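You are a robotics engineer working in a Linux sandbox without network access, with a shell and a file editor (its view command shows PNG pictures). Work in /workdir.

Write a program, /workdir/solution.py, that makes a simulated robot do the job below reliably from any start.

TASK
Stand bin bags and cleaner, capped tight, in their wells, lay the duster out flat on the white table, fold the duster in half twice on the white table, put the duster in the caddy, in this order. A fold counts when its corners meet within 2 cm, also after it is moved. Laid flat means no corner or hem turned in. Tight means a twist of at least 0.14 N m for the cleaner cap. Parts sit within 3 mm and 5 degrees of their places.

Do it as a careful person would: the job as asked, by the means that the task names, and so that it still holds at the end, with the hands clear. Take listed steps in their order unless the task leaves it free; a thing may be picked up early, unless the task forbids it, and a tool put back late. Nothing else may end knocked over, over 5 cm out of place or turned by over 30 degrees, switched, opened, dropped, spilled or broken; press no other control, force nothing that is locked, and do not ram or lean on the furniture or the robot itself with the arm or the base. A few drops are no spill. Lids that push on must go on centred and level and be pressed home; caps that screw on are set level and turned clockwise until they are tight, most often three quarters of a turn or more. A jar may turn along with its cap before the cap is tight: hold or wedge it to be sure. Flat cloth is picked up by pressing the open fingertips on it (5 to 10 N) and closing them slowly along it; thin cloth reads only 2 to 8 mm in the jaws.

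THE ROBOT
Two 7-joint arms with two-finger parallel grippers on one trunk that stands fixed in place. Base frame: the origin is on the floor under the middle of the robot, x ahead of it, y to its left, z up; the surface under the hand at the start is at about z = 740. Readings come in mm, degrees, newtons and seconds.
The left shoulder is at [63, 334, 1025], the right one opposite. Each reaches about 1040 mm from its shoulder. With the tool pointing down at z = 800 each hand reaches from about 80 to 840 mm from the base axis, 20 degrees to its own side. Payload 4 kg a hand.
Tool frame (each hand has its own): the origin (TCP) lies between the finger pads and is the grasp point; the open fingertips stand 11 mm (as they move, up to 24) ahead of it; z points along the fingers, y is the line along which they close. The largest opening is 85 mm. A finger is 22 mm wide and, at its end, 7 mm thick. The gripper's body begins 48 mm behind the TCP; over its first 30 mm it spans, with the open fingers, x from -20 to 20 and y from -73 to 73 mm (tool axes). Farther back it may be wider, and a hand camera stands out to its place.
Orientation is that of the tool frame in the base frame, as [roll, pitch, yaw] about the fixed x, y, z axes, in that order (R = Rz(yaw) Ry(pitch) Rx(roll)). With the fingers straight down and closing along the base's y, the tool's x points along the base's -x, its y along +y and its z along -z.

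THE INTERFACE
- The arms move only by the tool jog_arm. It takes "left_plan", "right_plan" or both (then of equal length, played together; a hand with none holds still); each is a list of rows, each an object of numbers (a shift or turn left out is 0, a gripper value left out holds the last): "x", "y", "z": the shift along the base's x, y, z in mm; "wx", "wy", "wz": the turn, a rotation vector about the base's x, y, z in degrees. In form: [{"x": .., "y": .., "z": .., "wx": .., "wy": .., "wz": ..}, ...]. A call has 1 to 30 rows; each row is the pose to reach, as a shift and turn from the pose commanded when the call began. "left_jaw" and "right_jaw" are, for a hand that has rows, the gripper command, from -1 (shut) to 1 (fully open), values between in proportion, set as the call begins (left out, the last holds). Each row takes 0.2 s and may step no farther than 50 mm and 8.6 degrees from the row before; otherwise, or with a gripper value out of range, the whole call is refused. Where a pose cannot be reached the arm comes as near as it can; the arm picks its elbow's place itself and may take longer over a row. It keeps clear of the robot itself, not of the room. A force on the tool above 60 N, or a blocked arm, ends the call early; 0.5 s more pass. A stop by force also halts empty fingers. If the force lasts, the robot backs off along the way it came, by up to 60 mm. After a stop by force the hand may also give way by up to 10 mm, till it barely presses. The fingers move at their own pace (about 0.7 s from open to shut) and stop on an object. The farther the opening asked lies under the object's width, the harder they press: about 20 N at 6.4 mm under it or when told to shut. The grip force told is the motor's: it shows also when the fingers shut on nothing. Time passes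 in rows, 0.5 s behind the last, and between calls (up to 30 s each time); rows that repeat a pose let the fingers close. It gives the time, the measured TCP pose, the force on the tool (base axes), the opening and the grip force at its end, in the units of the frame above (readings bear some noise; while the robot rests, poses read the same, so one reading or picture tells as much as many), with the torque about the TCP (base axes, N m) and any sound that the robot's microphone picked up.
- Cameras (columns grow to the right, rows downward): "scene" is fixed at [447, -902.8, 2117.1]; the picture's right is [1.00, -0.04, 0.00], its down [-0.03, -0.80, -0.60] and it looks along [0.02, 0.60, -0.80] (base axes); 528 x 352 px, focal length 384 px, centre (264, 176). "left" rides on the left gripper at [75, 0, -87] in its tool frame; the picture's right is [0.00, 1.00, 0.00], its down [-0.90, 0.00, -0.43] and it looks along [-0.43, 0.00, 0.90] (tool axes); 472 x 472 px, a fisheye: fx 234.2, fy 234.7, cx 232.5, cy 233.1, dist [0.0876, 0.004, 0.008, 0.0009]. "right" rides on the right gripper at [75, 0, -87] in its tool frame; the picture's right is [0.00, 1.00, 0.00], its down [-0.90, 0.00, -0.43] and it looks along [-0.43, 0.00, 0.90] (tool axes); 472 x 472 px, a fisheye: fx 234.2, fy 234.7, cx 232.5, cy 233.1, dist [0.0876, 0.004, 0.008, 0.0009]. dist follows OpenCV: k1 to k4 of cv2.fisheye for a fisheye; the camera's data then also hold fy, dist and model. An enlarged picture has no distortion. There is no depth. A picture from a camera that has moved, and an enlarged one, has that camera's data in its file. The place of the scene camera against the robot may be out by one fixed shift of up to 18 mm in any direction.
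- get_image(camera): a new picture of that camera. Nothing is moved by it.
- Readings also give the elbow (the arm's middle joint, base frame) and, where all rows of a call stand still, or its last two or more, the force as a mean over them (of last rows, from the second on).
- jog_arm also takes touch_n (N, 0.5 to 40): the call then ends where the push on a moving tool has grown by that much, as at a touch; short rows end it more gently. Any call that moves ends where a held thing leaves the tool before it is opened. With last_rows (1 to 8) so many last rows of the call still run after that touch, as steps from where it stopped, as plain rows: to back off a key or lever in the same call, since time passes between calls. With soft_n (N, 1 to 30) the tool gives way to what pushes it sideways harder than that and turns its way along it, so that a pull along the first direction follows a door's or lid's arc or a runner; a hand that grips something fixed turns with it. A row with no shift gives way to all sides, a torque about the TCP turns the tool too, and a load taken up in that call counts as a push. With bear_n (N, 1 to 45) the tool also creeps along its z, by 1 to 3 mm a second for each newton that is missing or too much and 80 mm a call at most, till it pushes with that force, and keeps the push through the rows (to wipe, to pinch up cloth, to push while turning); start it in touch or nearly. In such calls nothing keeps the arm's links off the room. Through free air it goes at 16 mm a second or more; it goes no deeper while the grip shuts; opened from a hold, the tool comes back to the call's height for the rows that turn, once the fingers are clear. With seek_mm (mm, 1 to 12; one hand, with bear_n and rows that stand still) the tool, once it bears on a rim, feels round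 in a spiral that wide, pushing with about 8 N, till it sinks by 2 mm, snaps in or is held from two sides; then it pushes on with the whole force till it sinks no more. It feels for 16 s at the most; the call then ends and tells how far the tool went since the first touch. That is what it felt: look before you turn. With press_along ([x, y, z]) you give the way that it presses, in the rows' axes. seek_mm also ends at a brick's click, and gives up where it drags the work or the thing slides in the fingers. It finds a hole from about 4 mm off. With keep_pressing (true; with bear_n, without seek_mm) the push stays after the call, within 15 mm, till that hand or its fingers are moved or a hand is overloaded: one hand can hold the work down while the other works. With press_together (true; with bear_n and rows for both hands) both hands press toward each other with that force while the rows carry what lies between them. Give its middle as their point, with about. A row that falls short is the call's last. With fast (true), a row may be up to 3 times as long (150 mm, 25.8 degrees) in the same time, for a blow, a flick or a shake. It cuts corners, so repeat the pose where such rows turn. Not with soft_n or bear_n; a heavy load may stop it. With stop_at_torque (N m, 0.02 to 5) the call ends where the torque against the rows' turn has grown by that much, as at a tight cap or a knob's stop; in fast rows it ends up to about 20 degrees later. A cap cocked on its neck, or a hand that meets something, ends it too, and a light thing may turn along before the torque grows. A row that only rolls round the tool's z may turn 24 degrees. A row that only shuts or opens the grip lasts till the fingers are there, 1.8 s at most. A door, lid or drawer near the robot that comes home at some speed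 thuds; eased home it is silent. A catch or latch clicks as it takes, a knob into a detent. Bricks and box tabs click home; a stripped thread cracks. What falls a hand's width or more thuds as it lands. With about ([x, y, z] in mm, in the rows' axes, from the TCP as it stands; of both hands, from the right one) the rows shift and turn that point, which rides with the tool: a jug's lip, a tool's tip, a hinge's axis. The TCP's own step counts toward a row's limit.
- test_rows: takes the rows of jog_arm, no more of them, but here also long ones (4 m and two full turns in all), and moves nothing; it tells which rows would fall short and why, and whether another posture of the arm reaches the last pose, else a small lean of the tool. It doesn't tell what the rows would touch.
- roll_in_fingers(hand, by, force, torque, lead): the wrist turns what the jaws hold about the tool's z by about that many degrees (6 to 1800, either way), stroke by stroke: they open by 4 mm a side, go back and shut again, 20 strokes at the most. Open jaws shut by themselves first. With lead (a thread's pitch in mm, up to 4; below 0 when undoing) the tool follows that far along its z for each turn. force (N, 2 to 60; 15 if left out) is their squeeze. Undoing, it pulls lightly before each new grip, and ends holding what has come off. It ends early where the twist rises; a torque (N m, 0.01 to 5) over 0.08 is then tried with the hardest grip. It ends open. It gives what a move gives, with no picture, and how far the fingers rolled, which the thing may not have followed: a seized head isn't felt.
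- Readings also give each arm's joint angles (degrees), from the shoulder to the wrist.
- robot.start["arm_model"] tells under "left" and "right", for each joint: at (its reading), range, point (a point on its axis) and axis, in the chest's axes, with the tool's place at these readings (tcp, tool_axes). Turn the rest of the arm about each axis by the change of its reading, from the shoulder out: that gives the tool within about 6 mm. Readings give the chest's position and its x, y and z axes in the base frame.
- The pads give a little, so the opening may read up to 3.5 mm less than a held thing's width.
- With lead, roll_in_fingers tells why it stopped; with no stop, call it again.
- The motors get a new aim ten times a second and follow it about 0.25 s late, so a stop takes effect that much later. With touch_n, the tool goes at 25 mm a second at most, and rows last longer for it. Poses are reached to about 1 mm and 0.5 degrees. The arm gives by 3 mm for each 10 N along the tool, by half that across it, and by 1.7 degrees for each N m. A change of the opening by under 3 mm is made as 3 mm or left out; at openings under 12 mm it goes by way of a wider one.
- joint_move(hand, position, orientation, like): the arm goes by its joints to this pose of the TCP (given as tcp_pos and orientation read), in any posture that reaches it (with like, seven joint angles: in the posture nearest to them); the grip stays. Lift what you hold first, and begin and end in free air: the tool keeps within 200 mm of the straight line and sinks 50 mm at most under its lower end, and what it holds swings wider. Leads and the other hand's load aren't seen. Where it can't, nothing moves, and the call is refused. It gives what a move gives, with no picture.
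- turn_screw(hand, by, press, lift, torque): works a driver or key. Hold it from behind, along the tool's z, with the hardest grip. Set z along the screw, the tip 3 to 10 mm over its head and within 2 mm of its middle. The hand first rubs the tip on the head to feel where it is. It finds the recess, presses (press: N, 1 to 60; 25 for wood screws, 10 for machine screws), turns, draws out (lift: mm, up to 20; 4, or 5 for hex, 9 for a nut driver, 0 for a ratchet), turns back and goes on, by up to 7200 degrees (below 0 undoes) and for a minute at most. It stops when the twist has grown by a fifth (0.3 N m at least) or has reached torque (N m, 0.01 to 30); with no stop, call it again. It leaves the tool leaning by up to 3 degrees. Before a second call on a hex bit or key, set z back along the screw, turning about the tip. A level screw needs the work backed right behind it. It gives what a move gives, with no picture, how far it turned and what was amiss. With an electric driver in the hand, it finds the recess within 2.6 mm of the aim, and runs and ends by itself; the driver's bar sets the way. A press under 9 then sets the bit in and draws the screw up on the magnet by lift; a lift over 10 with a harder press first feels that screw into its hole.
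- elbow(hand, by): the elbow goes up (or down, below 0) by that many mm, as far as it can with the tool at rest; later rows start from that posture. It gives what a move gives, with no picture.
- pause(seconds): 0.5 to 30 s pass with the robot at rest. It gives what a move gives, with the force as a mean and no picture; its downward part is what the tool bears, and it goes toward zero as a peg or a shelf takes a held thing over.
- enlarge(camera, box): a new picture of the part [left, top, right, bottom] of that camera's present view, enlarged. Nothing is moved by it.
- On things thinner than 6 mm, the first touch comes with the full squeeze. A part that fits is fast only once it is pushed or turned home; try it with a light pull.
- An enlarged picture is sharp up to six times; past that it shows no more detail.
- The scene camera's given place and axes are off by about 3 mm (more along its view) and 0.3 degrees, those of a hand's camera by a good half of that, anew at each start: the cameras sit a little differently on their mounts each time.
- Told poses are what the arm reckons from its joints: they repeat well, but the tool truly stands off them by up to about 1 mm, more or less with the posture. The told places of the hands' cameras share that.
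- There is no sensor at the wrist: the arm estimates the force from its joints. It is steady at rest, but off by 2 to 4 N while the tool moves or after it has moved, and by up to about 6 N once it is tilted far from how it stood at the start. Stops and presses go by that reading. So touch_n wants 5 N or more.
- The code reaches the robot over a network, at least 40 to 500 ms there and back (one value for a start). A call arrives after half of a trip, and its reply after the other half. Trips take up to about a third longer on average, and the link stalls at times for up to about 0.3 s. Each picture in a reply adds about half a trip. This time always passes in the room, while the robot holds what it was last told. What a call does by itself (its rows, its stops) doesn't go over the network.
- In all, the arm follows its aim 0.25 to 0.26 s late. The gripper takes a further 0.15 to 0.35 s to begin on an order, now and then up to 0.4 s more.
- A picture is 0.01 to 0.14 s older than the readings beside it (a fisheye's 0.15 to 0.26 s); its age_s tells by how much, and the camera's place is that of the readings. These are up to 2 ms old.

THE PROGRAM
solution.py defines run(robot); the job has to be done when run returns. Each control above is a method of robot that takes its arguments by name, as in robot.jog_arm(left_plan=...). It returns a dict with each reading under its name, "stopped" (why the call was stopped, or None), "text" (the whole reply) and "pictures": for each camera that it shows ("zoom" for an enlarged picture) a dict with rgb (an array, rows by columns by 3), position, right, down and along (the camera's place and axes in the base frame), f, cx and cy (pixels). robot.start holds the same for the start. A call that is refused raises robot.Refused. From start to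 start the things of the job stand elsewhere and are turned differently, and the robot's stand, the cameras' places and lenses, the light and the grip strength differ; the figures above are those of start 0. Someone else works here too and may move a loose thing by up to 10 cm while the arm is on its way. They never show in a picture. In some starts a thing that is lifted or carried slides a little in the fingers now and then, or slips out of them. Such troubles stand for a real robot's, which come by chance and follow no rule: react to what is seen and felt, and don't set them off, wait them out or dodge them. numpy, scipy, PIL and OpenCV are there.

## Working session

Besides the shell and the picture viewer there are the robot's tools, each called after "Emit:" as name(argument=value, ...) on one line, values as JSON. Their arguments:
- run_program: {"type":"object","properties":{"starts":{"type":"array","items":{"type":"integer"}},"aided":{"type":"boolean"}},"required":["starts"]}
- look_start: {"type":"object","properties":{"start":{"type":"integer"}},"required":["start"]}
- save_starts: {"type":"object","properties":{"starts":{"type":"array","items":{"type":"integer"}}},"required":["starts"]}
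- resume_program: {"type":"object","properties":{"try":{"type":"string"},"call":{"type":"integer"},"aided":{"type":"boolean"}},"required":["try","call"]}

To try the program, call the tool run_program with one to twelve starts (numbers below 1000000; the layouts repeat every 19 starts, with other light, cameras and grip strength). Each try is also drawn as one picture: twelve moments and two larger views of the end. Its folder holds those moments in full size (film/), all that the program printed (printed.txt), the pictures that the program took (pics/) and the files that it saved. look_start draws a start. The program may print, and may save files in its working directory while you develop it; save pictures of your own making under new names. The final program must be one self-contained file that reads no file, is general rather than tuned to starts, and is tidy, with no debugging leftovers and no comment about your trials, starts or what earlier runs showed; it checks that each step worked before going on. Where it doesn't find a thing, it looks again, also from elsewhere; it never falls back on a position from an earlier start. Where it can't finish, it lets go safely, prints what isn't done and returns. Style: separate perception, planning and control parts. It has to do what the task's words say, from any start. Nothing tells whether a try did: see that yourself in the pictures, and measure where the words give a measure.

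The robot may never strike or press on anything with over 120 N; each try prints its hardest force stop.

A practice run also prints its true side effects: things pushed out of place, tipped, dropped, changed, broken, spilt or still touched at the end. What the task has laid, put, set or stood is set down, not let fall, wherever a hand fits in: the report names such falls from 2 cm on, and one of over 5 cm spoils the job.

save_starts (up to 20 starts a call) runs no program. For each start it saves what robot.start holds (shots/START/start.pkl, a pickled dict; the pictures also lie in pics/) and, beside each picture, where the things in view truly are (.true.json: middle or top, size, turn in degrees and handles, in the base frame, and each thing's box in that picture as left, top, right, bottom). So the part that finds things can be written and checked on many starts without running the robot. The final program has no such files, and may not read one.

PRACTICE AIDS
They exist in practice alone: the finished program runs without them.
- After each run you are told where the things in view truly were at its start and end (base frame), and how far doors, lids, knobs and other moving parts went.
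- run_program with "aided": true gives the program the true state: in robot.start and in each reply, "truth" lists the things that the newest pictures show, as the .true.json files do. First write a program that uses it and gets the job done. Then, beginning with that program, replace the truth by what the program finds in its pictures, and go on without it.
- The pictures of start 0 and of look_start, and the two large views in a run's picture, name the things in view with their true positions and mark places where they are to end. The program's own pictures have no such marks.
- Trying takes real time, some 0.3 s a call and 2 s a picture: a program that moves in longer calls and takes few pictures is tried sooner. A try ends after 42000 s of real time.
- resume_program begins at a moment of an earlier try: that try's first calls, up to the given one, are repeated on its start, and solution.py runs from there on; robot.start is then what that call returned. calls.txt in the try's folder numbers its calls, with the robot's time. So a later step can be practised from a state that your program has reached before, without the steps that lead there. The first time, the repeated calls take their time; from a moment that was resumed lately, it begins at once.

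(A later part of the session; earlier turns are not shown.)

```bash
cd /workdir; cat src/c_cloth_vision.py src/e_planning.py src/g_control.py
```

```text
# ----------------------------------------------------------------------
# The duster
# ----------------------------------------------------------------------

@dataclass
class Corner:
    """A corner of the duster: its tip, the headings of its two hems and how clearly it shows."""
    tip: np.ndarray
    hems: tuple
    score: float

    @property
    def inward(self):
        return unit(direction(self.hems[0]) + direction(self.hems[1]))

    @property
    def angle(self):
        return abs(wrap(self.hems[1] - self.hems[0]))


class ClothView(TopView):
    """The duster's green, its dark hem and its outline in a top view."""

    def __init__(self, cameras, centre, half, z=TABLE_Z + 5, step=1.0):
        super().__init__(cameras, centre, half, z, step)
        red, green, blue = np.moveaxis(self.blur(self.rgb, 0.7), -1, 0)
        tint = (green - np.maximum(red, blue)) / (green + 8)
        self.green = (tint > 0.13) & (red > blue - 0.12 * green) & self.seen
        self.green = self.morph(self.green, cv2.MORPH_OPEN, 3)
        around = self.morph(green, cv2.MORPH_CLOSE, 9)
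        darkness = (around - green) / (around + 4)
        greyness = np.clip((0.42 - tint) / 0.2, 0, 1)
        near_green = self.morph(self.green, cv2.MORPH_DILATE, 13)
        self.hem = np.clip((darkness - 0.12) / 0.25, 0, 1) * greyness * near_green * self.seen
        self.mask = largest_patch(self.morph(self.green | (self.hem > 0.5), cv2.MORPH_CLOSE, 5))

    @property
    def area(self):
        return self.mask.sum() * self.step ** 2

    def outline(self):
        return self.outline_of(self.mask)

    def corners(self, least=0.35):
        """The places where two hems end in a right angle round green cloth, the clearest first."""
        seeds = self.place(np.argwhere((self.hem > 0.4) & self.morph(self.mask, cv2.MORPH_DILATE, 7)))
        if not len(seeds):
            return []
        headings = np.arange(0, 360, 6)
        spokes = np.array([direction(a) for a in headings])

        def along(image, radii):
            return self.sample(image, seeds[:, None, None] + spokes[None, :, None] * radii[:, None])

        hem = self.blur(self.morph(self.hem, cv2.MORPH_DILATE, 2), 0.6)
        stretches = along(hem, np.linspace(3, 19, 9)).reshape(len(seeds), -1, 3, 3).mean(-1)
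        arm = 0.5 * (stretches.min(-1) + stretches.mean(-1))
        onward = np.roll(along(hem, np.linspace(6, 14, 4)).mean(-1), len(headings) // 2, axis=1)
        fill = along(self.green & (self.hem < 0.3), np.linspace(8, 16, 3)).mean(-1)
        best = np.full(len(seeds), -1.0)
        best_hems = np.zeros((len(seeds), 2))
        for gap in range(10, 21):
            inside = np.mean([np.roll(fill, -k, axis=1) for k in range(4, gap - 3)], axis=0)
            score = (np.minimum(arm, np.roll(arm, -gap, axis=1)) * inside
                     - 0.5 * np.maximum(onward, np.roll(onward, -gap, axis=1))
                     - 0.25 * ((gap - 15) / 5) ** 2)
            first = score.argmax(1)
            better = score.max(1) > best
            best[better] = score.max(1)[better]
            best_hems[better] = np.stack([headings[first], headings[first] + 6 * gap], 1)[better]
        found = []
        for i in np.argsort(-best):
            if best[i] < least:
                break
            if all(norm(seeds[i] - other.tip[:2]) > 10 for other in found):
                found.append(Corner(at_height(seeds[i], self.z), tuple(best_hems[i]), float(best[i])))
        return found


# ======================================================================
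# Planning
# ======================================================================

SHOULDERS = {"left": vec(60, 330, 1025), "right": vec(60, -330, 1025)}
UPPER_ARM, FOREARM, WRIST_TO_TCP = 421.0, 314.0, 310.0
CAMERA_ON_TOOL = vec(75, 0, -87)
TIPS_AHEAD = 24.0


def other(hand):
    return HANDS[hand == "left"]


def outward(hand, point):
    return unit(np.asarray(point)[:2] - SHOULDERS[hand][:2])


def easy_yaw(hand, point):
    """The yaw at which the last wrist joint is in the middle of its range."""
    return 180 + heading(outward(hand, point))


def yaw_closing_along(hand, point, line, then_turn=0.0):
    """The yaw that shuts the fingers along `line` and leaves the wrist room for a later turn."""
    middle = easy_yaw(hand, point) - then_turn / 2
    return middle + wrap(heading(line) - 90 - middle, 180)


def comfortable(hand, pose):
    """Whether the arm, elbow up, reaches the pose with its elbow and wrist clear of their ends."""
    along = pose.axes[:, 2]
    reach = pose.point - WRIST_TO_TCP * along - SHOULDERS[hand]
    span = norm(reach)
    if not 262 < span < 724:
        return False
    pitch = (math.atan2(reach[2], norm(reach[:2]))
             - math.acos((FOREARM ** 2 + span ** 2 - UPPER_ARM ** 2) / (2 * FOREARM * span)))
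    forearm = np.append(unit(reach[:2]) * math.cos(pitch), math.sin(pitch))
    return forearm @ along > math.cos(math.radians(108))


def within_reach(hand, pose):
    """The pose, leaning as little as it must for the arm to reach it."""
    out = outward(hand, pose.point)
    near = norm(pose.point[:2] - SHOULDERS[hand][:2]) < 300 and pose.point[2] < 900
    for extra in range(80):
        leaning = replace(pose, lean=pose.lean + out * (-extra if near else extra))
        if comfortable(hand, leaning):
            return leaning
    return pose


def reaches_upright(hand, point):
    return norm(within_reach(hand, Pose(np.asarray(point, float), 180.0)).lean) < 5


def viewing_pose(hand, target, distance, yaw=180.0):
    """A pose whose camera sees `target` from `distance` above, well clear of the fingers."""
    pose = Pose(np.asarray(target, float), yaw)
    for _ in range(4):
        point = target - pose.axes @ (CAMERA_ON_TOOL + vec(0, 0, distance))
        pose = within_reach(hand, Pose(point, yaw, pose.lean * 0.5))
    return pose


def plan_rows(starts, goals, steps):
    """Poses, one list a hand and all equally long, that run through the goals in even steps."""
    rows = {hand: [pose] for hand, pose in starts.items()}
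    for index, step in enumerate(steps):
        legs = {hand: (rows[hand][-1], within_reach(hand, way[min(index, len(way) - 1)]))
                for hand, way in goals.items()}
        count = max(math.ceil(max(norm(b.point - a.point) / step, norm(turn_between(a.axes, b.axes)) / 8,
                                  abs(b.yaw - a.yaw) / 8, 0.1)) for a, b in legs.values())
        while True:
            fresh = {hand: [within_reach(hand, a.toward(b, (i + 1) / count)) for i in range(count)]
                     for hand, (a, b) in legs.items()}
            if count > 200 or all(norm(turn_between(a.axes, b.axes)) < 8.4 for hand, poses in fresh.items()
                                  for a, b in zip(poses, poses[1:])):
                break
            count += 1 + count // 4
        for hand, poses in fresh.items():
            rows[hand] += poses
    return rows


@dataclass(frozen=True)
class Hold:
    """How a thing is held from above: how far its foot hangs below the TCP, and how wide it is there."""
    thing: Round
    hang: float
    width: float


HOLDS = {hold.thing: hold for hold in (Hold(ROLL, 98, 36), Hold(BOTTLE, 102, 50), Hold(CAP, 26, 34),
                                       Hold(CAPPED, 150, 34))}


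def side_hold(top):
    """The left hand's pose round a standing bottle, its camera uppermost and clear of the cap."""
    return Pose(at_height(top + vec(0, 3, 0), TABLE_Z + 40), 90.0, vec(0, -75))


def hand_outline(opening):
    """Points on the outside of the hand, in its tool frame."""
    half = opening / 2
    parts = [((-11, 11), (-half - 14, half + 14), (-24, 0)),
             ((-20, 20), (-half - 32, half + 32), (20, 50)),
             ((-20, 20), (-70, 70), (60, 90)),
             ((-55, 0, 50, 100), (-17, 17), (85, 120)),
             ((-40, 0, 40, 80), (-48, 48), (145,))]
    return np.array([(x, y, -behind) for xs, ys, behinds in parts for x in xs for y in ys for behind in behinds])


def clearance(pose, opening, standing, caddy):
    """How near the hand comes to the caddy and to the things, given as {thing: middle of its top}."""
    points = pose.point + hand_outline(opening) @ pose.axes.T
    gaps = [np.hypot(caddy.gap(points), np.maximum(points[:, 2] - WELL_RIM_Z, 0))]
    for thing, top in standing.items():
        aside = np.linalg.norm(points[:, :2] - top[:2], axis=1) - thing.radius
        gaps.append(np.hypot(np.maximum(aside, 0), np.maximum(points[:, 2] - top[2] - 4, 0)))
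    return float(np.min(gaps))


def clearest_grasp(hand, point, opening, standing, caddy):
    """The upright pose at the point that keeps the hand clear with the least turn of the wrist."""
    poses = [Pose(point, 180.0 + turn) for turn in range(-135, 136, 15)]
    return max(poses, key=lambda pose: min(clearance(pose, opening, standing, caddy), 25)
               - abs(pose.yaw - easy_yaw(hand, point)) / 40)


def passing_height(start, end, load, standing, caddy):
    """The height at which the hand and its load clear everything on the straight way."""
    way = np.linspace(start[:2], end[:2], 40)
    heights = [TABLE_Z + load.hang]
    if caddy.gap(way).min() < load.thing.radius + 15:
        heights.append(WELL_RIM_Z + load.hang)
    for thing, top in standing.items():
        gap = np.linalg.norm(way - top[:2], axis=1).min() - thing.radius
        if gap < load.thing.radius + 20:
            heights.append(top[2] + load.hang)
        if gap < 110:
            heights.append(top[2] + TIPS_AHEAD)
    return max(heights) + 20


def free_spot(wanted, table, caddy, standing, room):
    """The place on the table nearest to `wanted` with so much room round it."""
    spots = wanted + np.mgrid[-200:201:10, -200:201:10].reshape(2, -1).T
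    free = table.holds(spots, 60) & (caddy.gap(spots) > 70)
    for top in standing.values():
        free &= np.linalg.norm(spots - top[:2], axis=1) > room
    return spots[np.argmin(np.linalg.norm(spots - wanted, axis=1) + 1e4 * ~free)]


# ======================================================================
# Control
# ======================================================================

FULLY_OPEN = 85.0
MOST_ROWS = 30


class Trouble(Exception):
    """A step did not work; the message says what was seen or felt."""


class Rig:
    """The robot's two hands and their cameras, moved and aimed in the base frame."""

    def __init__(self, robot):
        self.robot = robot
        self.reading = dict(robot.start)
        self.lenses = {}
        self.gains = {}
        self.camera_error = {hand: np.zeros(3) for hand in HANDS}

    def call(self, name, **arguments):
        reply = getattr(self.robot, name)(**arguments)
        self.reading.update(reply)
        return reply

    # Readings

    def point(self, hand):
        return vec(*self.reading[hand + "_tcp_pos"])

    def axes(self, hand):
        return Rotation.from_euler("xyz", self.reading[hand + "_orientation"], degrees=True).as_matrix()

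    def pose(self, hand):
        last_joint = self.reading[hand + "_joint angles"][6] * (-1 if hand == "left" else 1)
        return Pose.from_axes(self.point(hand), self.axes(hand), easy_yaw(hand, self.point(hand)) + last_joint)

    def opening(self, hand):
        return self.reading[hand + "_opening"]

    def force(self, hand):
        return vec(*self.reading[hand + "_wrist_force"])

    def twist(self, hand):
        return self.reading[hand + "_ft_torque"][2]

    # Moves

    @staticmethod
    def _jaws(hands, opening):
        if opening is None:
            return {}
        return {hand + "_jaw": float(np.clip(2 * opening / FULLY_OPEN - 1, -1, 1)) for hand in hands}

    @staticmethod
    def _row(base, pose):
        values = (*(pose.point - base.point), *turn_between(base.axes, pose.axes))
        return {key: round(float(value), 3) for key, value in zip(("x", "y", "z", "wx", "wy", "wz"), values)}

    def move(self, goals, step=45.0, opening=None, hold=0, **options):
        """Take each hand through its goals, `step` mm a row; tell whether nothing cut the move short."""
        goals = {hand: way if isinstance(way, list) else [way] for hand, way in goals.items()}
        legs = max(len(way) for way in goals.values())
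        rows = plan_rows({hand: self.pose(hand) for hand in goals}, goals, np.broadcast_to(step, legs))
        rows = {hand: self._eased(poses) + poses[-1:] * hold for hand, poses in rows.items()}
        total = max(len(poses) for poses in rows.values())
        rows = {hand: poses[:1] * (total - len(poses)) + poses for hand, poses in rows.items()}
        for first in range(0, total - 1, MOST_ROWS):
            plans = {hand + "_plan": [self._row(poses[first], pose)
                                      for pose in poses[first + 1:first + 1 + MOST_ROWS]]
                     for hand, poses in rows.items()}
            reply = self.call("jog_arm", **plans, **self._jaws(goals, opening), **options)
            if reply["stopped"] or "out of reach" in reply["text"]:
                return False
        return True

    @staticmethod
    def _eased(poses):
        """The poses with more of them in front where the first one has far to lean."""
        extra = int(norm(turn_between(poses[0].axes, poses[1].axes)) / 8.4)
        return [poses[0].toward(poses[1], i / (extra + 1)) for i in range(extra + 1)] + poses[1:]

    def aim(self, hand, pose):
        """Go to the pose, and correct what is left of the arm's error."""
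        pose = within_reach(hand, pose)
        for _ in range(3):
            self.move({hand: pose})
            if norm(self.point(hand) - pose.point) < 0.4 and norm(turn_between(self.axes(hand), pose.axes)) < 0.25:
                return

    def travel(self, hand, pose, height, **options):
        """Go to the pose by way of at least that height."""
        now = self.pose(hand)
        return self.move({hand: [now.at(max(now.point[2], height)), pose.at(max(pose.point[2], height)), pose]},
                         **options)

    def stay(self, hands, rows, opening=None, **options):
        plans = {hand + "_plan": [{"z": 0.0}] * rows for hand in hands}
        return self.call("jog_arm", **plans, **self._jaws(hands, opening), **options)

    def bear(self, hands, force):
        """Creep down till each hand presses with about that force."""
        for _ in range(4):
            self.stay(hands, 4, bear_n=force, press_along=[0, 0, -1])
            if all(self.force(hand)[2] > force - 3 for hand in hands):
                return

    def roll(self, hand, angle, **options):
        """Turn the hand about the upright, anticlockwise seen from above."""
        steps = math.ceil(abs(angle) / (10 if options else 20))
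        rows = [{"wz": angle * (step + 1) / steps} for step in range(steps)]
        return self.call("jog_arm", **{hand + "_plan": rows + rows[-1:]}, **options)

    def unwind(self, hand, pose):
        """Go by the joints to the pose, with the elbow up and the wrist untwisted."""
        side = -1 if hand == "left" else 1
        like = [side * heading(outward(hand, pose.point)), 20, 0, 85, 0, 75,
                side * (pose.yaw - easy_yaw(hand, pose.point))]
        orientation = Rotation.from_matrix(pose.axes).as_euler("xyz", degrees=True)
        self.call("joint_move", hand=hand, position=pose.point.tolist(), orientation=orientation.tolist(),
                  like=[float(angle) for angle in like])

    # Pictures

    def picture(self, hand):
        data = self.call("get_image", camera=hand)["pictures"][hand]
        to_tool = self.axes(hand).T
        self.lenses[hand] = (data, to_tool @ (data["position"] - self.point(hand)),
                             {key: to_tool @ data[key] for key in ("right", "down", "along")})
        if hand not in self.gains:
            self.gains[hand] = colour_gains(data["rgb"])
        return self._camera(hand, data)

    def _camera(self, hand, data):
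        return Camera({**data, "rgb": data["rgb"] * self.gains[hand],
                       "position": data["position"] - self.axes(hand) @ self.camera_error[hand]})

    def close_up(self, hand, centre, half):
        """An enlarged picture of the level square round `centre`; None if that is out of view."""
        if hand not in self.lenses:
            self.picture(hand)
        data, mount, axes = self.lenses[hand]
        tool = self.axes(hand)
        lens = Camera({**data, "position": self.point(hand) + tool @ mount,
                       **{key: tool @ axis for key, axis in axes.items()}})
        square = vec((1, 1, 0), (1, -1, 0), (-1, 1, 0), (-1, -1, 0), (1, 0, 0), (-1, 0, 0), (0, 1, 0), (0, -1, 0))
        pixels = lens.project(centre + square * np.append(np.broadcast_to(half, 2), 0))
        size = vec(*lens.rgb.shape[1::-1])
        low, high = np.clip(pixels.min(0), 20, size - 20), np.clip(pixels.max(0), 20, size - 20)
        if (high - low).min() < 12:
            return None
        box = [int(low[0]), int(low[1]), math.ceil(high[0]), math.ceil(high[1])]
        return self.enlarged(hand, box)

    def enlarged(self, hand, box):
        if hand not in self.lenses:
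            self.picture(hand)
        return self._camera(hand, self.call("enlarge", camera=hand, box=box)["pictures"]["zoom"])
```

```bash
cd /workdir; cat src/h_things.py; cat dev/exp5.py tmp/trials.py dev/devrig.py dev/head.py dev/viz.py dev/last.sh solution.py
```

```text
# ----------------------------------------------------------------------
# Looking round
# ----------------------------------------------------------------------

CLEAR_Z = 960.0
REST = {"left": Pose(vec(430, 300, 1050), 180.0), "right": Pose(vec(430, -300, 1050), 180.0)}


class Scene:
    """What has been seen on the table, and the looks that find it."""

    def __init__(self, rig):
        self.rig = rig
        self.table = None
        self.caddy = None
        self.standing = {}
        self.load = None

    def without(self, *things):
        return {thing: top for thing, top in self.standing.items() if thing not in things}

    def go(self, pose, opening=None):
        """Take the right hand to the pose over whatever stands in the way, and check its load."""
        if not self.load:
            self.rig.travel("right", pose, CLEAR_Z, opening=opening, hold=1)
            return
        height = passing_height(self.rig.point("right"), pose.point, self.load, self.standing, self.caddy)
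        self.rig.travel("right", pose, height, step=30, hold=1)
        self.check_load()

    def check_load(self):
        if self.rig.opening("right") < self.load.width - 6:
            thing, self.load = self.load.thing, None
            raise Trouble(f"the {thing.name} is not between the fingers")

    def look_from(self, target, distance, yaw=180.0):
        if self.load:
            distance = max(distance, WELL_RIM_Z + 20 + self.load.hang - CAMERA_ON_TOOL[2] - target[2])
        self.go(viewing_pose("right", target, distance, yaw), opening=FULLY_OPEN)

    def locate_table(self):
        for shift in ((0, 0), (-60, 120), (40, 200), (-100, 40)):
            self.rig.move({"left": REST["left"].shifted(*shift)}, hold=1)
            self.table = find_table(self.rig.picture("left"))
            if self.table:
                return
        raise Trouble("the white table's edges were not found")

    def locate_caddy(self):
        """Find the caddy from above its middle, where its rim is its outline."""
        spots = [self.table.low + spot for spot in vec((290, 300), (290, 550), (400, 200), (150, 350))]
        middle = self.caddy.middle if self.caddy else spots.pop(0)
        for _ in range(8):
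            target = at_height(middle, CADDY_RIM_Z)
            self.look_from(target, 305)
            outline = blue_patch([self.rig.picture("right"), self.rig.close_up("right", target, (135, 175))],
                                 self.table)
            if outline is None:
                if not spots:
                    break
                middle = spots.pop(0)
                continue
            caddy, middle = fit_caddy(outline), (outline.min(0) + outline.max(0)) / 2
            if caddy and norm(caddy.middle - target[:2]) < 70:
                self.caddy = caddy
                return
        raise Trouble("the caddy was not found")

    def top_of(self, thing, near, yaw=180.0, reach=25.0):
        """The middle of the thing's top, seen from straight above; None if it is not near there."""
        for look in range(4):
            self.look_from(near, 175, yaw)
            camera = self.rig.close_up("right", near, reach + thing.radius)
            top, clearness = find_rims(camera, thing, near, reach)
            if clearness > 0.5 and norm(top - near) < 5:
                return top
            if clearness > 0.35 and norm(top - near) >= 5:
                near, reach = top, 12.0
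            elif look == 0 or clearness > 0.35:
                yaw += 40 if yaw < 200 else -40
            else:
                break
        return None

    def locate_well(self, well):
        """The well's rim, seen with the hand over the tray."""
        for _ in range(3):
            near = at_height(self.caddy.place(*WELL_PLACES[well]), WELL_RIM_Z)
            top = self.top_of(well, near, heading(self.caddy.to_tray), reach=10.0)
            if top is not None:
                return top
            self.locate_caddy()
        raise Trouble(f"the {well.name} was not found")

    def calibrate_camera(self):
        """Measure how far the right camera's view is off, by seeing one well from two sides."""
        first = self.locate_well(SMALL_WELL)
        first_axes = self.rig.axes("right")
        second = self.top_of(SMALL_WELL, first, self.rig.pose("right").yaw + 170, reach=8.0)
        if second is not None:
            error = np.linalg.solve((first_axes - self.rig.axes("right"))[:2, :2], (first - second)[:2])
            if norm(error) < 6:
                self.rig.camera_error["right"] += np.append(error, 0)

    def side_views(self, depth, places):
        """Slanting views to both sides from each place along the table, `depth` in from its near edge."""
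        views = []
        for along in places:
            self.look_from(at_height(self.table.low + vec(depth, along), TABLE_Z), 320)
            views += [SideView(self.rig.enlarged("right", box), self.table)
                      for box in ([25, 30, 255, 260], [215, 30, 445, 260])]
        return views

    def survey(self, things):
        """Find the things where they stand on the table, looking from more places while one is missing."""
        self.standing = self.without(*things)
        views = []
        for depth, places in ((170, (80, 250, 420, 590)), (330, (650, 450, 250, 80)), (90, (160, 340, 520, 720))):
            views += self.side_views(depth, places)
            for thing in things:
                if thing not in self.standing:
                    self._confirm(thing, likely_places(views, thing, self.table.low, self.table.low + vec(520, 820)))
            if all(thing in self.standing for thing in things):
                return

    def _confirm(self, thing, places):
        for match, middle, _ in places[:2]:
            top = self.top_of(thing, at_height(middle, TABLE_Z + thing.height)) if match > 0.25 else None
            if top is not None:
                self.standing[thing] = top
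                return

    def locate(self, thing):
        """The thing's top as it stands now, searched for anew if it is not where it was last seen."""
        top = self.top_of(thing, self.standing[thing]) if thing in self.standing else None
        if top is None:
            self.survey([thing])
            if thing not in self.standing:
                raise Trouble(f"the {thing.name} was not found standing on the table")
            top = self.standing[thing]
        self.standing[thing] = top
        return top


# ----------------------------------------------------------------------
# Bin bags and cleaner
# ----------------------------------------------------------------------

class Stowing:
    """Stands the bin bags and the cleaner, capped tight, in their wells."""

    LEAST_TWIST = 0.22

    def __init__(self, rig, scene):
        self.rig, self.scene = rig, scene

    def persist(self, step, *arguments, tries=5):
        """Do the step, and begin it anew with empty hands as long as it meets trouble."""
        for left in reversed(range(tries)):
            try:
                return step(*arguments)
            except Trouble as trouble:
                print(f"Trouble: {trouble}.")
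                self.free_hands()
                if not left:
                    raise

    def free_hands(self):
        if self.scene.load:
            try:
                self.set_on_table(self.rig.point("right")[:2])
            except Trouble as trouble:
                print(f"Trouble: {trouble}.")
        self.let_go_of_bottle()
        self.scene.go(self.rig.pose("right").at(CLEAR_Z))

    # Picking and placing

    def pick(self, thing):
        rig, scene, hold = self.rig, self.scene, HOLDS[thing]
        top = scene.locate(thing)
        opening = hold.width + 26
        pose = clearest_grasp("right", top + vec(0, 0, hold.hang - thing.height), opening, scene.without(thing),
                              scene.caddy)
        scene.go(pose.at(top[2] + 35), opening)
        rig.aim("right", pose.at(top[2] + 35))
        if not rig.move({"right": pose}, touch_n=10):
            raise Trouble(f"the fingers met something on their way round the {thing.name}")
        rig.stay(["right"], 3, opening=0)
        if abs(rig.opening("right") - hold.width + 1) > 4:
            rig.stay(["right"], 2, opening=opening)
            raise Trouble(f"the fingers did not close on the {thing.name}")
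        scene.load = hold
        del scene.standing[thing]

    def lower(self, place, rim_z, floor_z):
        """Lower the load from above `rim_z` till it stands on `floor_z`; tell whether it got there."""
        rig, hang = self.rig, self.scene.load.hang
        above = Pose(at_height(place, rim_z + hang + 14), rig.pose("right").yaw)
        self.scene.go(above)
        rig.aim("right", above)
        for seek in (True, False):
            rig.move({"right": rig.pose("right").at(floor_z + hang + 1)}, touch_n=7, step=3)
            self.scene.check_load()
            rig.stay(["right"], 3, bear_n=6)
            if rig.point("right")[2] - hang < max(floor_z + 12 * (rim_z - floor_z > 20 or rim_z == floor_z),
                                                  floor_z + 4):
                return True
            if seek and rim_z > floor_z:
                rig.stay(["right"], 2, bear_n=10, seek_mm=6)
        return False

    def let_go(self, floor_z):
        rig, scene = self.rig, self.scene
        hold, scene.load = scene.load, None
        scene.standing[hold.thing] = at_height(rig.point("right"), floor_z + hold.thing.height)
        rig.stay(["right"], 2, opening=hold.width + 22)
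        rig.move({"right": rig.pose("right").at(CLEAR_Z)}, step=30)

    def set_on_table(self, wanted, room=100):
        scene = self.scene
        for _ in range(3):
            spot = free_spot(wanted, scene.table, scene.caddy, scene.standing, room)
            if self.lower(spot, TABLE_Z, TABLE_Z):
                break
            wanted = spot + vec(60, 40)
        self.let_go(TABLE_Z)

    def stand_in_well(self, thing, well):
        scene = self.scene
        self.pick(thing)
        rim = scene.locate_well(well)
        if not self.lower(rim, WELL_RIM_Z, CADDY_FLOOR_Z):
            raise Trouble(f"the {thing.name} did not go down into the {well.name}")
        self.let_go(CADDY_FLOOR_Z)
        top = scene.top_of(thing, scene.standing[thing], reach=12.0)
        if top is None or norm((top - rim)[:2]) > 4:
            raise Trouble(f"the {thing.name} is not seen upright in the {well.name}")

    # The cap

    def cap_cleaner(self):
        """Stand the bottle where both hands reach it, hold it, set the cap on and turn it tight."""
        scene = self.scene
        if CAPPED not in scene.standing:
            site = vec(max(scene.table.low[0] + 90, 400), scene.caddy.middle[1] + 240)
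            site = free_spot(site, scene.table, scene.caddy, scene.without(BOTTLE), 140)
            if BOTTLE not in scene.standing or norm(scene.standing[BOTTLE][:2] - site) > 30:
                self.pick(BOTTLE)
                self.set_on_table(site, 140)
            self.pick(CAP)
            self.hold_bottle(BOTTLE)
            self.set_cap_on()
        else:
            self.hold_bottle(CAPPED)
        self.tighten_cap()
        self.let_go_of_bottle()

    def hold_bottle(self, bottle):
        rig, scene = self.rig, self.scene

        def seen():
            top = scene.top_of(bottle, scene.standing[bottle])
            if top is None:
                del scene.standing[bottle]
                raise Trouble("the bottle is not where it was set down")
            scene.standing[bottle] = top
            return side_hold(top)

        hold = seen()
        rig.move({"left": [Pose(at_height(hold.point + vec(0, 260, 0), CLEAR_Z), hold.yaw, hold.lean * 0.7),
                           hold.backed(75).shifted(z=60), hold.backed(75)]}, opening=FULLY_OPEN)
        hold = seen()
        rig.aim("left", hold.backed(70))
        if not rig.move({"left": hold}, touch_n=10):
            raise Trouble("the left hand met something on its way round the bottle")
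        rig.stay(["left"], 3, opening=0)
        if abs(rig.opening("left") - 2 * bottle.radius + 2) > 4:
            raise Trouble("the left hand did not close on the bottle")
        seen()

    def let_go_of_bottle(self):
        rig = self.rig
        pose = rig.pose("left")
        if norm(pose.lean) > 45:
            rig.stay(["left"], 2, opening=FULLY_OPEN)
            rig.move({"left": [pose.backed(75), pose.backed(75).shifted(y=60, z=120), REST["left"]]},
                     step=[20, 45, 45])

    def set_cap_on(self):
        rig, scene = self.rig, self.scene
        neck = scene.standing[BOTTLE]
        if not self.lower(neck, neck[2], neck[2] - 9):
            raise Trouble("the cap did not go down over the neck")
        rig.stay(["right"], 2, opening=50)
        scene.load = None
        del scene.standing[BOTTLE]
        scene.standing[CAPPED] = at_height(neck, TABLE_Z + CAPPED.height)

    def tighten_cap(self):
        """Turn the cap stroke by stroke till, twice running, it bears a twist well over the one asked for."""
        rig = self.rig
        top = self.scene.standing[CAPPED]
        grip = Pose(top + vec(0, 0, 8), easy_yaw("right", top) + 80)
        firm = 0
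        for _ in range(12):
            if norm((rig.point("right") - top)[:2]) > 5:
                self.scene.go(grip.shifted(z=35), 56)
            rig.move({"right": grip}, opening=50)
            rig.aim("right", grip)
            rig.stay(["right"], 2, opening=0)
            if abs(rig.opening("right") - 2 * CAP.radius) > 3:
                raise Trouble("the fingers did not close on the cap")
            rig.stay(["right"], 3, bear_n=8)
            start = rig.point("right")[2]
            rig.roll("right", -30 if firm else -160, bear_n=8, stop_at_torque=0.45)
            sunk = start - rig.point("right")[2]
            rig.roll("right", -8)
            borne = rig.twist("right") - rig.twist("left")
            rig.stay(["right"], 2, opening=50)
            twist = (borne - rig.twist("right") + rig.twist("left")) / 2
            print(f"Cap stroke: sank {sunk:.1f} mm, twist {twist:.2f} N m.")
            firm = firm + 1 if twist > self.LEAST_TWIST else 0
            grip = grip.shifted(z=-min(max(sunk, 0), 1.5))
            if firm == 2:
                rig.move({"right": rig.pose("right").at(CLEAR_Z)}, step=30)
                return
        raise Trouble("the cap did not get tight")
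from exp4 import *
from exp1 import camd
def spy_on(spy):
    def wrapf(name,show):
        f=getattr(S,name)
        def g(*a,**k):
            r=f(*a,**k); spy.say(name,show(a,r)); return r
        setattr(S,name,g)
    def truth(th):
        t=spy.thing(th.name,'centre'); return np.array(t['centre'][:2]) if t else np.zeros(2)
    wrapf('likely_places',lambda a,r:(a[1].name,[(round(m,2),(p[:2]-truth(a[1])).round().tolist()) for m,p,_ in r[:3]]))
    wrapf('find_rims',lambda a,r:(a[1].name,(r[0][:2]-truth(a[1])).round(1).tolist(),round(r[1],2)))
    wrapf('find_table',lambda a,r:r); wrapf('fit_caddy',lambda a,r:r)
def run(robot):
    spy=Spy(robot); rig=Rig(spy); ims=[]; spy.duster=lambda:''; spy_on(spy)
    try:
        exec(open('/workdir/tmp/trials.py').read(),{**globals(),**locals()})
    except Exception: spy.say(traceback.format_exc())
    if ims: spy.show('own',grid(ims,5))
S.print=spy.say
for h in ('right','left'): rig.unwind(h,REST[h])
sc=Scene(rig); sc.locate_table(); sc.locate_caddy(); sc.calibrate_camera(); spy.say('camera error',rig.camera_error['right'])
sc.survey([ROLL,BOTTLE,CAP]); st=Stowing(rig,sc)
st.persist(st.stand_in_well,ROLL,SMALL_WELL); st.persist(st.cap_cleaner); st.persist(st.stand_in_well,CAPPED,LARGE_WELL)
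rig.move({'right':REST['right']}); rig.picture('right'); spy.say('END',[(t['name'],t['centre'],t['tilt'],t['foot_top_z']) for t in spy.truth if 'tilt' in t])
"""development only: logging wrapper"""
import os,re,time,pickle,sys,traceback,json
sys.path.insert(0,'/workdir/dev')
from viz import *
class Spy:
    def __init__(s,robot):
        s._r=robot; s.start=robot.start; s.Refused=robot.Refused; s.n=0; s.t0=time.time(); s.truth=robot.start.get('truth',[]); s.f=open('log.txt','w'); s.t=robot.start.get('t',0)
        s.no=int(re.search(r'start(\d+)',os.getcwd()).group(1)); s.pics=[]
    def say(s,*a):
        print(f'[{s.n} t={s.t:.0f} r={time.time()-s.t0:.0f}]',*a,file=s.f,flush=True)
    def thing(s,name,key=None):
        L=[t for t in s.truth if t['name']==name and (key is None or key in t)]; return L[-1] if L else None
    def duster(s):
        d=s.thing('duster'); return (str([[int(a) for a in c] for c in d['own_corners']]).replace(' ','')+f" open={d['lies_open']} top={d['top_z']:.0f}") if d else ''
    def __getattr__(s,name):
        def call(**k):
            s.n+=1
            try: r=getattr(s._r,name)(**k)
            except s.Refused as e:
                s.say('REFUSED',name,e); raise
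            if r.get('truth'):
                new=r['truth']; names={t['name'] for t in new}; s.truth=[t for t in s.truth if t['name'] not in names]+new
            if 't' in r:
                s.t=r['t']; hs=[h for h in ('left','right') if h+'_plan' in k or k.get('hand')==h] or ['left','right']
                o=f"{name} "+' '.join(f'{a}={round(v,2) if isinstance(v,float) else v}' for a,v in k.items() if not a.endswith('_plan') and a not in('position','orientation','like'))
                for h in hs: o+=f" |{h[0]} n={len(k.get(h+'_plan',[]))} p={r[h+'_tcp_pos']} f={r[h+'_wrist_force']} tz={r[h+'_ft_torque'][2]} o={r[h+'_opening']} g={r[h+'_grip_force']} j={[round(a) for a in r[h+'_joint angles']]}".replace(', ',',')
                extra=[l for l in r['text'].split('\n') if not l.startswith(('left_','right_','t:','chest','left joints','right joints'))]
                if extra: o+=' !! '+' | '.join(extra)
                print(f'    c{s.n} t={s.t:.1f}',o,'#',s.duster(),file=s.f,flush=True)
            for c,p in r.get('pictures',{}).items():
                s.pics.append((s.n,k.get('camera'),[float(a) for a in p['position']],float(p['f']),float(p['cx']),s.truth))
            return r
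        return call
    def keep(s,name,obj):
        pickle.dump(dict(obj=obj,truth=s.truth,call=s.n),open(f'k{s.n:03d}_{name}.pkl','wb'))
    def show(s,name,im): cv2.imwrite(f'v{s.n:03d}_{name}.png',im)
import glob,pickle,cv2,sys,re,json,time
sys.path.insert(0,'/workdir/dev')
from viz import *
S=load_src(); globals().update({k:v for k,v in S.__dict__.items() if not k.startswith('__')})
def kept(run,name):
    f=sorted(glob.glob(f'/workdir/runs/{run}/k*_{name}.pkl'))[-1]; return pickle.load(open(f,'rb'))
def label(im,t): im=np.ascontiguousarray(im); cv2.putText(im,str(t),(4,14),0,0.5,(0,255,255),1); return im
def bgr(c): return np.clip(c.rgb[...,::-1],0,255).astype(np.uint8).copy()
def tr(T,name,key='centre'):
    return np.array([t for t in T if t['name']==name and key in t][-1][key])
import json, glob, os, sys, cv2, numpy as np
def load_src(parts=None):
    import types
    m=types.ModuleType('sol'); sys.modules['sol']=m
    for f in sorted(glob.glob('/workdir/src/*.py')):
        exec(compile(open(f).read(),f,'exec'),m.__dict__)
    return m
def load_pic(S,f,gains=None):
    d=json.load(open(f[:-4]+'.json')); d['rgb']=cv2.imread(f)[...,::-1].copy(); d['rgb']=d['rgb']*(gains if gains is not None else 1); return S.Camera(d)
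def draw(v,corners=(),truth=(),gain=1.4,scale=1):
    im=np.clip(v.rgb[...,::-1]*gain,0,255).astype(np.uint8).copy()
    if scale!=1: im=cv2.resize(im,None,fx=scale,fy=scale,interpolation=cv2.INTER_CUBIC)
    px=lambda p: tuple(int(round(a)) for a in (v.cell(np.array(p)[:2])[::-1]+0.5)*scale-0.5)
    for i,t in enumerate(truth):
        t=v.camera.slide(np.array(t,float),v.z); cv2.circle(im,px(t),7,(255,255,0),1); cv2.putText(im,str(i),px(t+[-6,6,0]),0,0.4,(255,255,0),1)
    for c in corners:
        for h in c.hems: cv2.line(im,px(c.tip),px(c.tip[:2]+18*np.array([np.cos(np.radians(h)),np.sin(np.radians(h))])),(0,0,255),1)
        cv2.putText(im,f'{c.score:.2f}',px(c.tip[:2]+[14,4]),0,0.4,(0,255,255),1)
    return im
def grid(ims,cols):
    H=max(i.shape[0] for i in ims); W=max(i.shape[1] for i in ims)
    ims=[cv2.copyMakeBorder(i if i.ndim==3 else cv2.cvtColor(i,cv2.COLOR_GRAY2BGR),0,H-i.shape[0],0,W-i.shape[1],cv2.BORDER_CONSTANT) for i in ims]
    cols=min(cols,len(ims))
    while len(ims)%cols: ims.append(np.zeros_like(ims[0]))
    return np.vstack([np.hstack(ims[j:j+cols]) for j in range(0,len(ims),cols)])
cd /workdir; d=$(ls -d runs/* | tail -1); echo $d; grep -v '^    c' $d/log.txt | cut -c1-${1:-260}; grep '!!' $d/log.txt | sed 's/|.*!!/!!/' | cut -c1-260
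python3 - "$d" <<'PY'
import sys,glob,cv2,numpy as np
ims=[cv2.imread(f) for f in sorted(glob.glob(sys.argv[1]+'/v*.png'))]
if ims:
    rows=[[]]
    for i in ims:
        if sum(j.shape[1] for j in rows[-1])+i.shape[1]>1500 and rows[-1]: rows.append([])
        rows[-1].append(i)
    R=[np.hstack([cv2.copyMakeBorder(i,0,max(j.shape[0] for j in r)-i.shape[0],0,0,0) for i in r]) for r in rows]
    W=max(r.shape[1] for r in R); cv2.imwrite('tmp/a.png',np.vstack([cv2.copyMakeBorder(r,0,0,0,W-r.shape[1],0) for r in R]))
PY
import sys; sys.path.insert(0,'/workdir/dev')
from exp5 import run
```

```bash
cd /workdir; cat dev/exp1.py dev/exp2.py
```

```text
from devrig import *
S=load_src(); globals().update({k:v for k,v in S.__dict__.items() if not k.startswith('__')})
def camd(c): return dict(rgb=c.rgb,position=c.position,right=c.axes[0],down=c.axes[1],along=c.axes[2],f=c.focal[0],fy=c.focal[1],cx=c.centre[0],cy=c.centre[1],**(dict(dist=c.dist,model='fisheye') if c.dist is not None else {}))
def look(rig,spy,centre,hand='left',dist=430,half=270,name='look'):
    centre=at_height(centre,745)
    rig.move({hand:viewing_pose(hand,centre,dist)},opening=85)
    cams=[rig.close_up(hand,centre,half)]
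    v=ClothView(cams,centre,half,step=2.0); o=v.outline(); lo,hi=o.min(0)-15,o.max(0)+15
    n=np.ceil((hi-lo)/200).astype(int); h=(hi-lo)/n/2
    for i in range(n[0]):
        for j in range(n[1]):
            c=rig.close_up(hand,at_height(lo+h*(2*vec(i,j)+1),745),h+4)
            if c is not None: cams.append(c)
    v=ClothView(cams,(lo+hi)/2,(hi-lo)/2+10,step=0.7); cs=v.corners(0.5)
    spy.keep(name,dict(cams=[camd(c) for c in cams],centre=(lo+hi)/2,half=(hi-lo)/2+10))
    spy.show(name,draw(v,cs,spy.thing('duster')['own_corners'])); spy.say(name,'area',round(v.area),spy.duster())
    return v,cs
def matched(spy,v,cs):
    out={}
    for i,t in enumerate(spy.thing('duster')['own_corners']):
        t=np.array(t); p=v.camera.slide(t,v.z)
        near=[c for c in cs if norm(c.tip-p)<7 and c.score>0.6]
        if near: out[i]=replace(near[0],tip=t)
    return out
def pinch(rig,spy,grips,opening=45,inset=11):
    """grips: hand->(corner,yaw)"""
    P={h:Pose(at_height(c.tip[:2]+c.inward*inset,max(c.tip[2],745)+28),y) for h,(c,y) in grips.items()}
    rig.move({h:[p.at(900),p.at(820),p] for h,p in P.items()},opening=opening,step=[45,45,25])
    for k in range(4):
        rig.stay(P,4,bear_n=7)
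        if all(rig.force(h)[2]>4 for h in P): break
    rig.stay(P,3,opening=0,bear_n=7)
    spy.say('pinched',[rig.opening(h) for h in P])
def release(rig,away,opening=40):
    rig.stay(away,2,opening=opening)
    rig.move({h:[rig.pose(h).shifted(*(d*15),30),rig.pose(h).shifted(*(d*15),130)] for h,d in away.items()},step=[20,45])
def drag(rig,spy,c,tab):
    turn=wrap(-90-heading(c.inward)); 
    yaw=yaw_closing_along('left',c.tip,c.inward,turn); pinch(rig,spy,{'left':(c,yaw)})
    x=min(tab[0],560); y0=tab[1]-90; top=Pose(vec(x,y0+40,1205),yaw+turn)
    rig.move({'left':[rig.pose('left').at(900),Pose(vec(x,tab[1]+200,1205),yaw+turn),top]},hold=2)
    rig.move({'left':[Pose(vec(x,y0+330,880),yaw+turn),Pose(vec(x,y0+460,775),yaw+turn)]},step=30)
    release(rig,{'left':vec(0,1)})
def spread(rig,spy,cl,cr,tab,mode):
    xn=max(tab[0]-250,330); yc=tab[1]+40
    grips={}; yaws={}
    for h,c,o,e2 in (('left',cl,cr,-90),('right',cr,cl,90)):
        e=heading(o.tip-c.tip); phi=wrap(heading(c.inward)-e); t0=wrap(e2-e)
        side=np.sign(phi) if abs(phi)>15 else 0
        if mode=='neutral': side=0
        t1=t0+side*90-phi
        trail=1 if h=='left' else -1   # sign of phi for cloth trailing toward +x
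        t2=t1 if side==0 else t1-trail*45
        spy.say(h,'phi',round(phi),'turns',round(t1),round(t2))
        lo,hi=min(0,t1,t2),max(0,t1,t2)
        y=yaw_closing_along(h,c.tip,c.inward,lo+hi); grips[h]=(c,y); yaws[h]=(y+t1,y+t2)
    rig.move({'right':Pose(vec(*(cr.tip[:2]+vec(0,-80)),950),grips['right'][1]),'left':Pose(vec(*(cl.tip[:2]+vec(0,60)),950),grips['left'][1])})
    pinch(rig,spy,grips)
    sg={'left':1,'right':-1}; w=139
    P=lambda h,x,z,k,lean=0: Pose(vec(x,yc+sg[h]*w,z),yaws[h][0]+(yaws[h][1]-yaws[h][0])*k,vec(lean,0))
    rig.move({h:[rig.pose(h).at(880),P(h,xn+150,1100,0),P(h,xn+350,1100,0,30)] for h in HANDS},hold=2,step=40)
    spy.say('hang',[rig.opening(h) for h in HANDS]); rig.picture('left'); 
    rig.move({h:[P(h,xn+300,1050,0,25),P(h,xn+90,830,0.6,15),P(h,xn+12,772,1)] for h in HANDS},step=25)
    release(rig,{h:unit(vec(-1,sg[h])) for h in HANDS})
    rig.move({'right':Pose(vec(430,-300,1000),180)})
    return vec(xn+150,yc)
def run(robot):
    spy=Spy(robot); rig=Rig(spy)
    try:
        tab=np.array(spy.thing('white table')['top'])
        rig.unwind('right',Pose(vec(430,-300,1050),180)); rig.unwind('left',Pose(vec(430,300,1050),180))
        for it in range(4):
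            d=spy.thing('duster'); v,cs=look(rig,spy,d['centre']); m=matched(spy,v,cs); d=spy.thing('duster')
            spy.say('matched',list(m))
            if d['lies_open']>0.96 and len(m)==4 or it==3: break
            pairs=[(a,b) for a in m.values() for b in m.values() if a.tip[1]>b.tip[1] and 200<norm(a.tip-b.tip)<310 and reaches_upright('right',at_height(b.tip,767)) and max(a.tip[2],b.tip[2])<770 and abs([i for i in m if m[i] is a][0]-[i for i in m if m[i] is b][0])%2==1]
            if pairs:
                a,b=max(pairs,key=lambda p:p[0].score+p[1].score+(p[0].tip[1]-p[1].tip[1])/300); spy.say('spread',a,b); spread(rig,spy,a,b,tab,'side')
            elif m:
                c=min(m.values(),key=lambda c:c.tip[2]-30*c.score); spy.say('drag',c); drag(rig,spy,c,tab)
            else:
                o=v.outline(); mid=o.mean(0); p=o[np.argmax(np.linalg.norm(o-mid,axis=1))]; a=heading(mid-p)
                spy.say('drag any',p); drag(rig,spy,Corner(at_height(p,752),(a-45,a+45),0),tab)
    except Exception: spy.say(traceback.format_exc())
from devrig import *
S=load_src(); globals().update({k:v for k,v in S.__dict__.items() if not k.startswith('__')})
def corners(rig,spy):
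    return np.array(spy.thing('duster')['own_corners'])
def own(rig,h,name,ims):
    c=rig.close_up(h,rig.point(h)+rig.axes(h)[:,2]*20,42); im=cv2.resize(np.clip(c.rgb[...,::-1]*1.3,0,255).astype(np.uint8),(300,300),interpolation=cv2.INTER_AREA); cv2.putText(im,name,(5,20),0,0.5,(0,0,255),2); ims.append(im)
def ahead(o): return np.interp(o,[0,20,32,45,60,70,85],[24,24,23.3,22,19,16.5,11])
def trial(rig,spy,h,i,ims,o=45,inset=11,f=7,lean=0,across=False,still=False,steps=1):
    C=corners(rig,spy); tip=C[i][:2]; inw=unit(unit(C[(i+1)%4][:2]-tip)+unit(C[i-1][:2]-tip))
    line=vec(-inw[1],inw[0]) if across else inw
    yaw=yaw_closing_along(h,tip,line)
    p=Pose(at_height(tip+inw*inset,743+3+o/2*math.sin(math.radians(lean))),yaw,inw*lean); p.point=p.point-p.axes[:,2]*ahead(o)
    rig.move({h:[rig.pose(h).at(860),p.at(860),p.at(810),p]},opening=o,step=[45,45,45,25])
    for k in range(4):
        rig.stay([h],4,bear_n=f,press_along=[0,0,-1])
        if rig.force(h)[2]>f-3: break
    own(rig,h,f'o{o} in{inset} l{lean} a{across:d} s{still:d}',ims)
    for k in range(steps):
        oo=o*(1-(k+1)/steps); sh=inw*(o/steps/2 if still else 0)
        rig.call('jog_arm',**{h+'_plan':[dict(x=sh[0]*s,y=sh[1]*s) for s in (0.3,0.7,1)],h+'_jaw':2*oo/85-1},bear_n=f,press_along=[0,0,-1])
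    own(rig,h,f'{rig.opening(h)}',ims); C1=corners(rig,spy); at=rig.pose(h)
    rig.move({h:at.shifted(*(inw*15),60)},step=20); own(rig,h,f'{rig.opening(h)}',ims); C2=corners(rig,spy)
    rel=rig.axes(h).T@(C2[i]-rig.point(h)); op=rig.opening(h)
    rig.move({h:at.shifted(z=4)},step=20); rig.stay([h],2,opening=40); rig.move({h:at.shifted(z=45)},step=20); own(rig,h,'released',ims); C3=corners(rig,spy)
    spy.say('TRIAL',h,i,dict(o=o,inset=inset,f=f,lean=lean,across=across,still=still,steps=steps),'opening',op,'tip in tool',rel.round(),'slide',(C1[(i+2)%4]-C[(i+2)%4]).round(),'tip after',(C3[i]-C[i]).round())
def run(robot):
    spy=Spy(robot); rig=Rig(spy); ims=[]
    try:
        rig.stay(['left'],1); rig.picture('left')
        exec(open('/workdir/tmp/trials.py').read())
    except Exception: spy.say(traceback.format_exc())
    if ims: spy.show('own',grid(ims,4))
def top(rig,spy,name,h='left',dist=380):
    C=corners(rig,spy); centre=at_height(spy.thing('duster')['centre'],748)
    if h=='left': rig.move({'right':[rig.pose('right').at(900),Pose(vec(430,-330,950),180)]})
    rig.move({h:[rig.pose(h).at(900),viewing_pose(h,centre,dist)]},opening=85)
    c=rig.close_up(h,centre,190); spy.say(name,spy.duster())
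    v=TopView([c],centre,190,748,0.8); im=draw(v,[],spy.thing('duster')['own_corners'],gain=1.2); cv2.putText(im,name,(5,20),0,0.6,(0,0,255),2); return im
def pinch2(rig,spy,G,o=56,gap=8,f=7,lean=0,steps=3,z=746,turn={},ims=None):
    """G: hand->(edge point, inward)"""
    P={}
    for h,(e,inw) in G.items():
        yaw=yaw_closing_along(h,e,inw,turn.get(h,0))
        p=Pose(at_height(e[:2]+inw*(o/2*math.cos(math.radians(lean))-gap),z+o/2*math.sin(math.radians(lean))*0.5),yaw,inw*lean); p.point=p.point-p.axes[:,2]*ahead(o); P[h]=p
    rig.move({h:[rig.pose(h).at(860),p.at(860),p.at(810),p] for h,p in P.items()},opening=o,step=[45,45,45,25])
    for k in range(4):
        rig.stay(P,4,bear_n=f,press_along=[0,0,-1])
        if all(rig.force(h)[2]>f-3 for h in P): break
    if ims is not None:
        for h in P: own(rig,h,f'down z={rig.point(h)[2]}',ims)
    for k in range(steps):
        oo=o*(1-(k+1)/steps); a={}
        for h,(e,inw) in G.items():
            sh=inw*o/steps/2; a[h+'_plan']=[dict(x=sh[0]*s,y=sh[1]*s) for s in (0.3,0.7,1)]; a[h+'_jaw']=2*oo/85-1
        rig.call('jog_arm',**a,bear_n=f,press_along=[0,0,-1])
    spy.say('pinched',[(rig.opening(h),rig.point(h).round(1).tolist()) for h in P],spy.duster())
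    if ims is not None:
        for h in P: own(rig,h,f'shut {rig.opening(h)}',ims)
def arc(a,b,height,n=10,yaw=0,lean=np.zeros(2)):
    out=[]
    for k in range(1,n+1):
        t=k/n; s=(1-math.cos(math.pi*t))/2*0.5+t*0.5
        l=a.lean+(lean-a.lean)*t; p=Pose(a.point,a.yaw+yaw*t,l)
        tips=a.point+a.axes[:,2]*24; tips=tips+(b-tips)*s+vec(0,0,height*math.sin(math.pi*t)); p.point=tips-p.axes[:,2]*24; out.append(p)
    return out
def letgo(rig,D,opening=45):
    rig.move({h:rig.pose(h).shifted(*(d*15),3) for h,d in D.items()},step=8,opening=opening)
    rig.move({h:rig.pose(h).shifted(*(d*15),50) for h,d in D.items()},step=15)
def fold1(rig,spy,ims,back=49,skew=8):
    C=corners(rig,spy); side=unit(C[0][:2]-C[1][:2]); inw=vec(side[1],-side[0])
    G={'left':(C[0][:2]-side*22,inw),'right':(C[1][:2]+side*22,inw)}
    pinch2(rig,spy,G)
    rig.picture('left'); C=corners(rig,spy)
    T={'left':at_height(C[3][:2]-side*(22+skew)-inw*back,753),'right':at_height(C[2][:2]+side*(22-skew)-inw*back,753)}
    rig.move({h:arc(rig.pose(h),T[h],85) for h in T},step=40,hold=1)
    letgo(rig,{h:inw for h in T},40)
    spy.show('top',top(rig,spy,'fold1'))
def fold2(rig,spy,ims,back=60,lean=5):
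    C=corners(rig,spy); A=C[3][:2]; inw=unit(C[2][:2]-A); side=vec(inw[1],-inw[0])
    if side[0]>0: side=-side
    pinch2(rig,spy,{'left':(A+side*55,inw)},o=62,ims=ims,z=749,lean=lean)
    rig.picture('left'); C=corners(rig,spy); B=C[2][:2]
    rig.move({'left':arc(rig.pose('left'),at_height(B+side*55-inw*back,762),85)},step=40,hold=1)
    letgo(rig,{'left':inw})
    spy.show('top',top(rig,spy,'fold2'))
def rub(rig,spy,h,at,d,z,opening=0,yaw=None):
    p=Pose(at_height(at,z+ahead(opening)),yaw_closing_along(h,at,d) if yaw is None else yaw)
    rig.move({h:[rig.pose(h).at(860),p.at(860),p.at(815),p]},opening=opening,step=[45,45,45,15],hold=1)
    rig.picture(h); spy.say('pressed',rig.force(h),spy.duster())
    rig.move({h:p.shifted(*d)},step=5,hold=1); spy.say('rubbed',rig.force(h),spy.duster())
    rig.move({h:p.shifted(*d,50)},step=20); spy.say('lifted',spy.duster())
def tips_pose(tips,yaw,lean,o):
    p=Pose(np.array(tips,float),yaw,np.array(lean,float)); p.point=p.point-p.axes[:,2]*ahead(o); return p
def jaw_pose(pin,inw,yaw,o,drop):
    """inner fingertip at pin (3D); outer one `drop` lower"""
    a=math.asin(min(drop/max(o+7,1),0.42)); d=np.append(-inw*math.cos(a),-math.sin(a))
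    return tips_pose(pin+d*o/2,yaw,inw*math.degrees(a),o)
def stack_pinch(rig,spy,h,e,inw,yaw,o=76,gap=8,height=14,drop=12,ims=None,f=0,seq=(60,45,32,0),floor=26):
    pin=at_height(e[:2]+inw*(o-gap),740+height)
    p=jaw_pose(pin,inw,yaw,o,drop)
    rig.move({h:[rig.pose(h).at(880),p.at(880),p.at(810),p]},opening=o,step=[45,45,45,12],hold=1)
    spy.say('down',rig.force(h),spy.duster()); own(rig,h,'down',ims)
    for oo in seq:
        q=jaw_pose(pin,inw,yaw,max(oo,floor),drop)
        rig.move({h:[rig.pose(h),rig.pose(h).toward(q,0.5),q]},opening=oo)
        spy.say('o',rig.opening(h),rig.force(h),spy.duster()); own(rig,h,f'{rig.opening(h)}',ims)
    return pin
```

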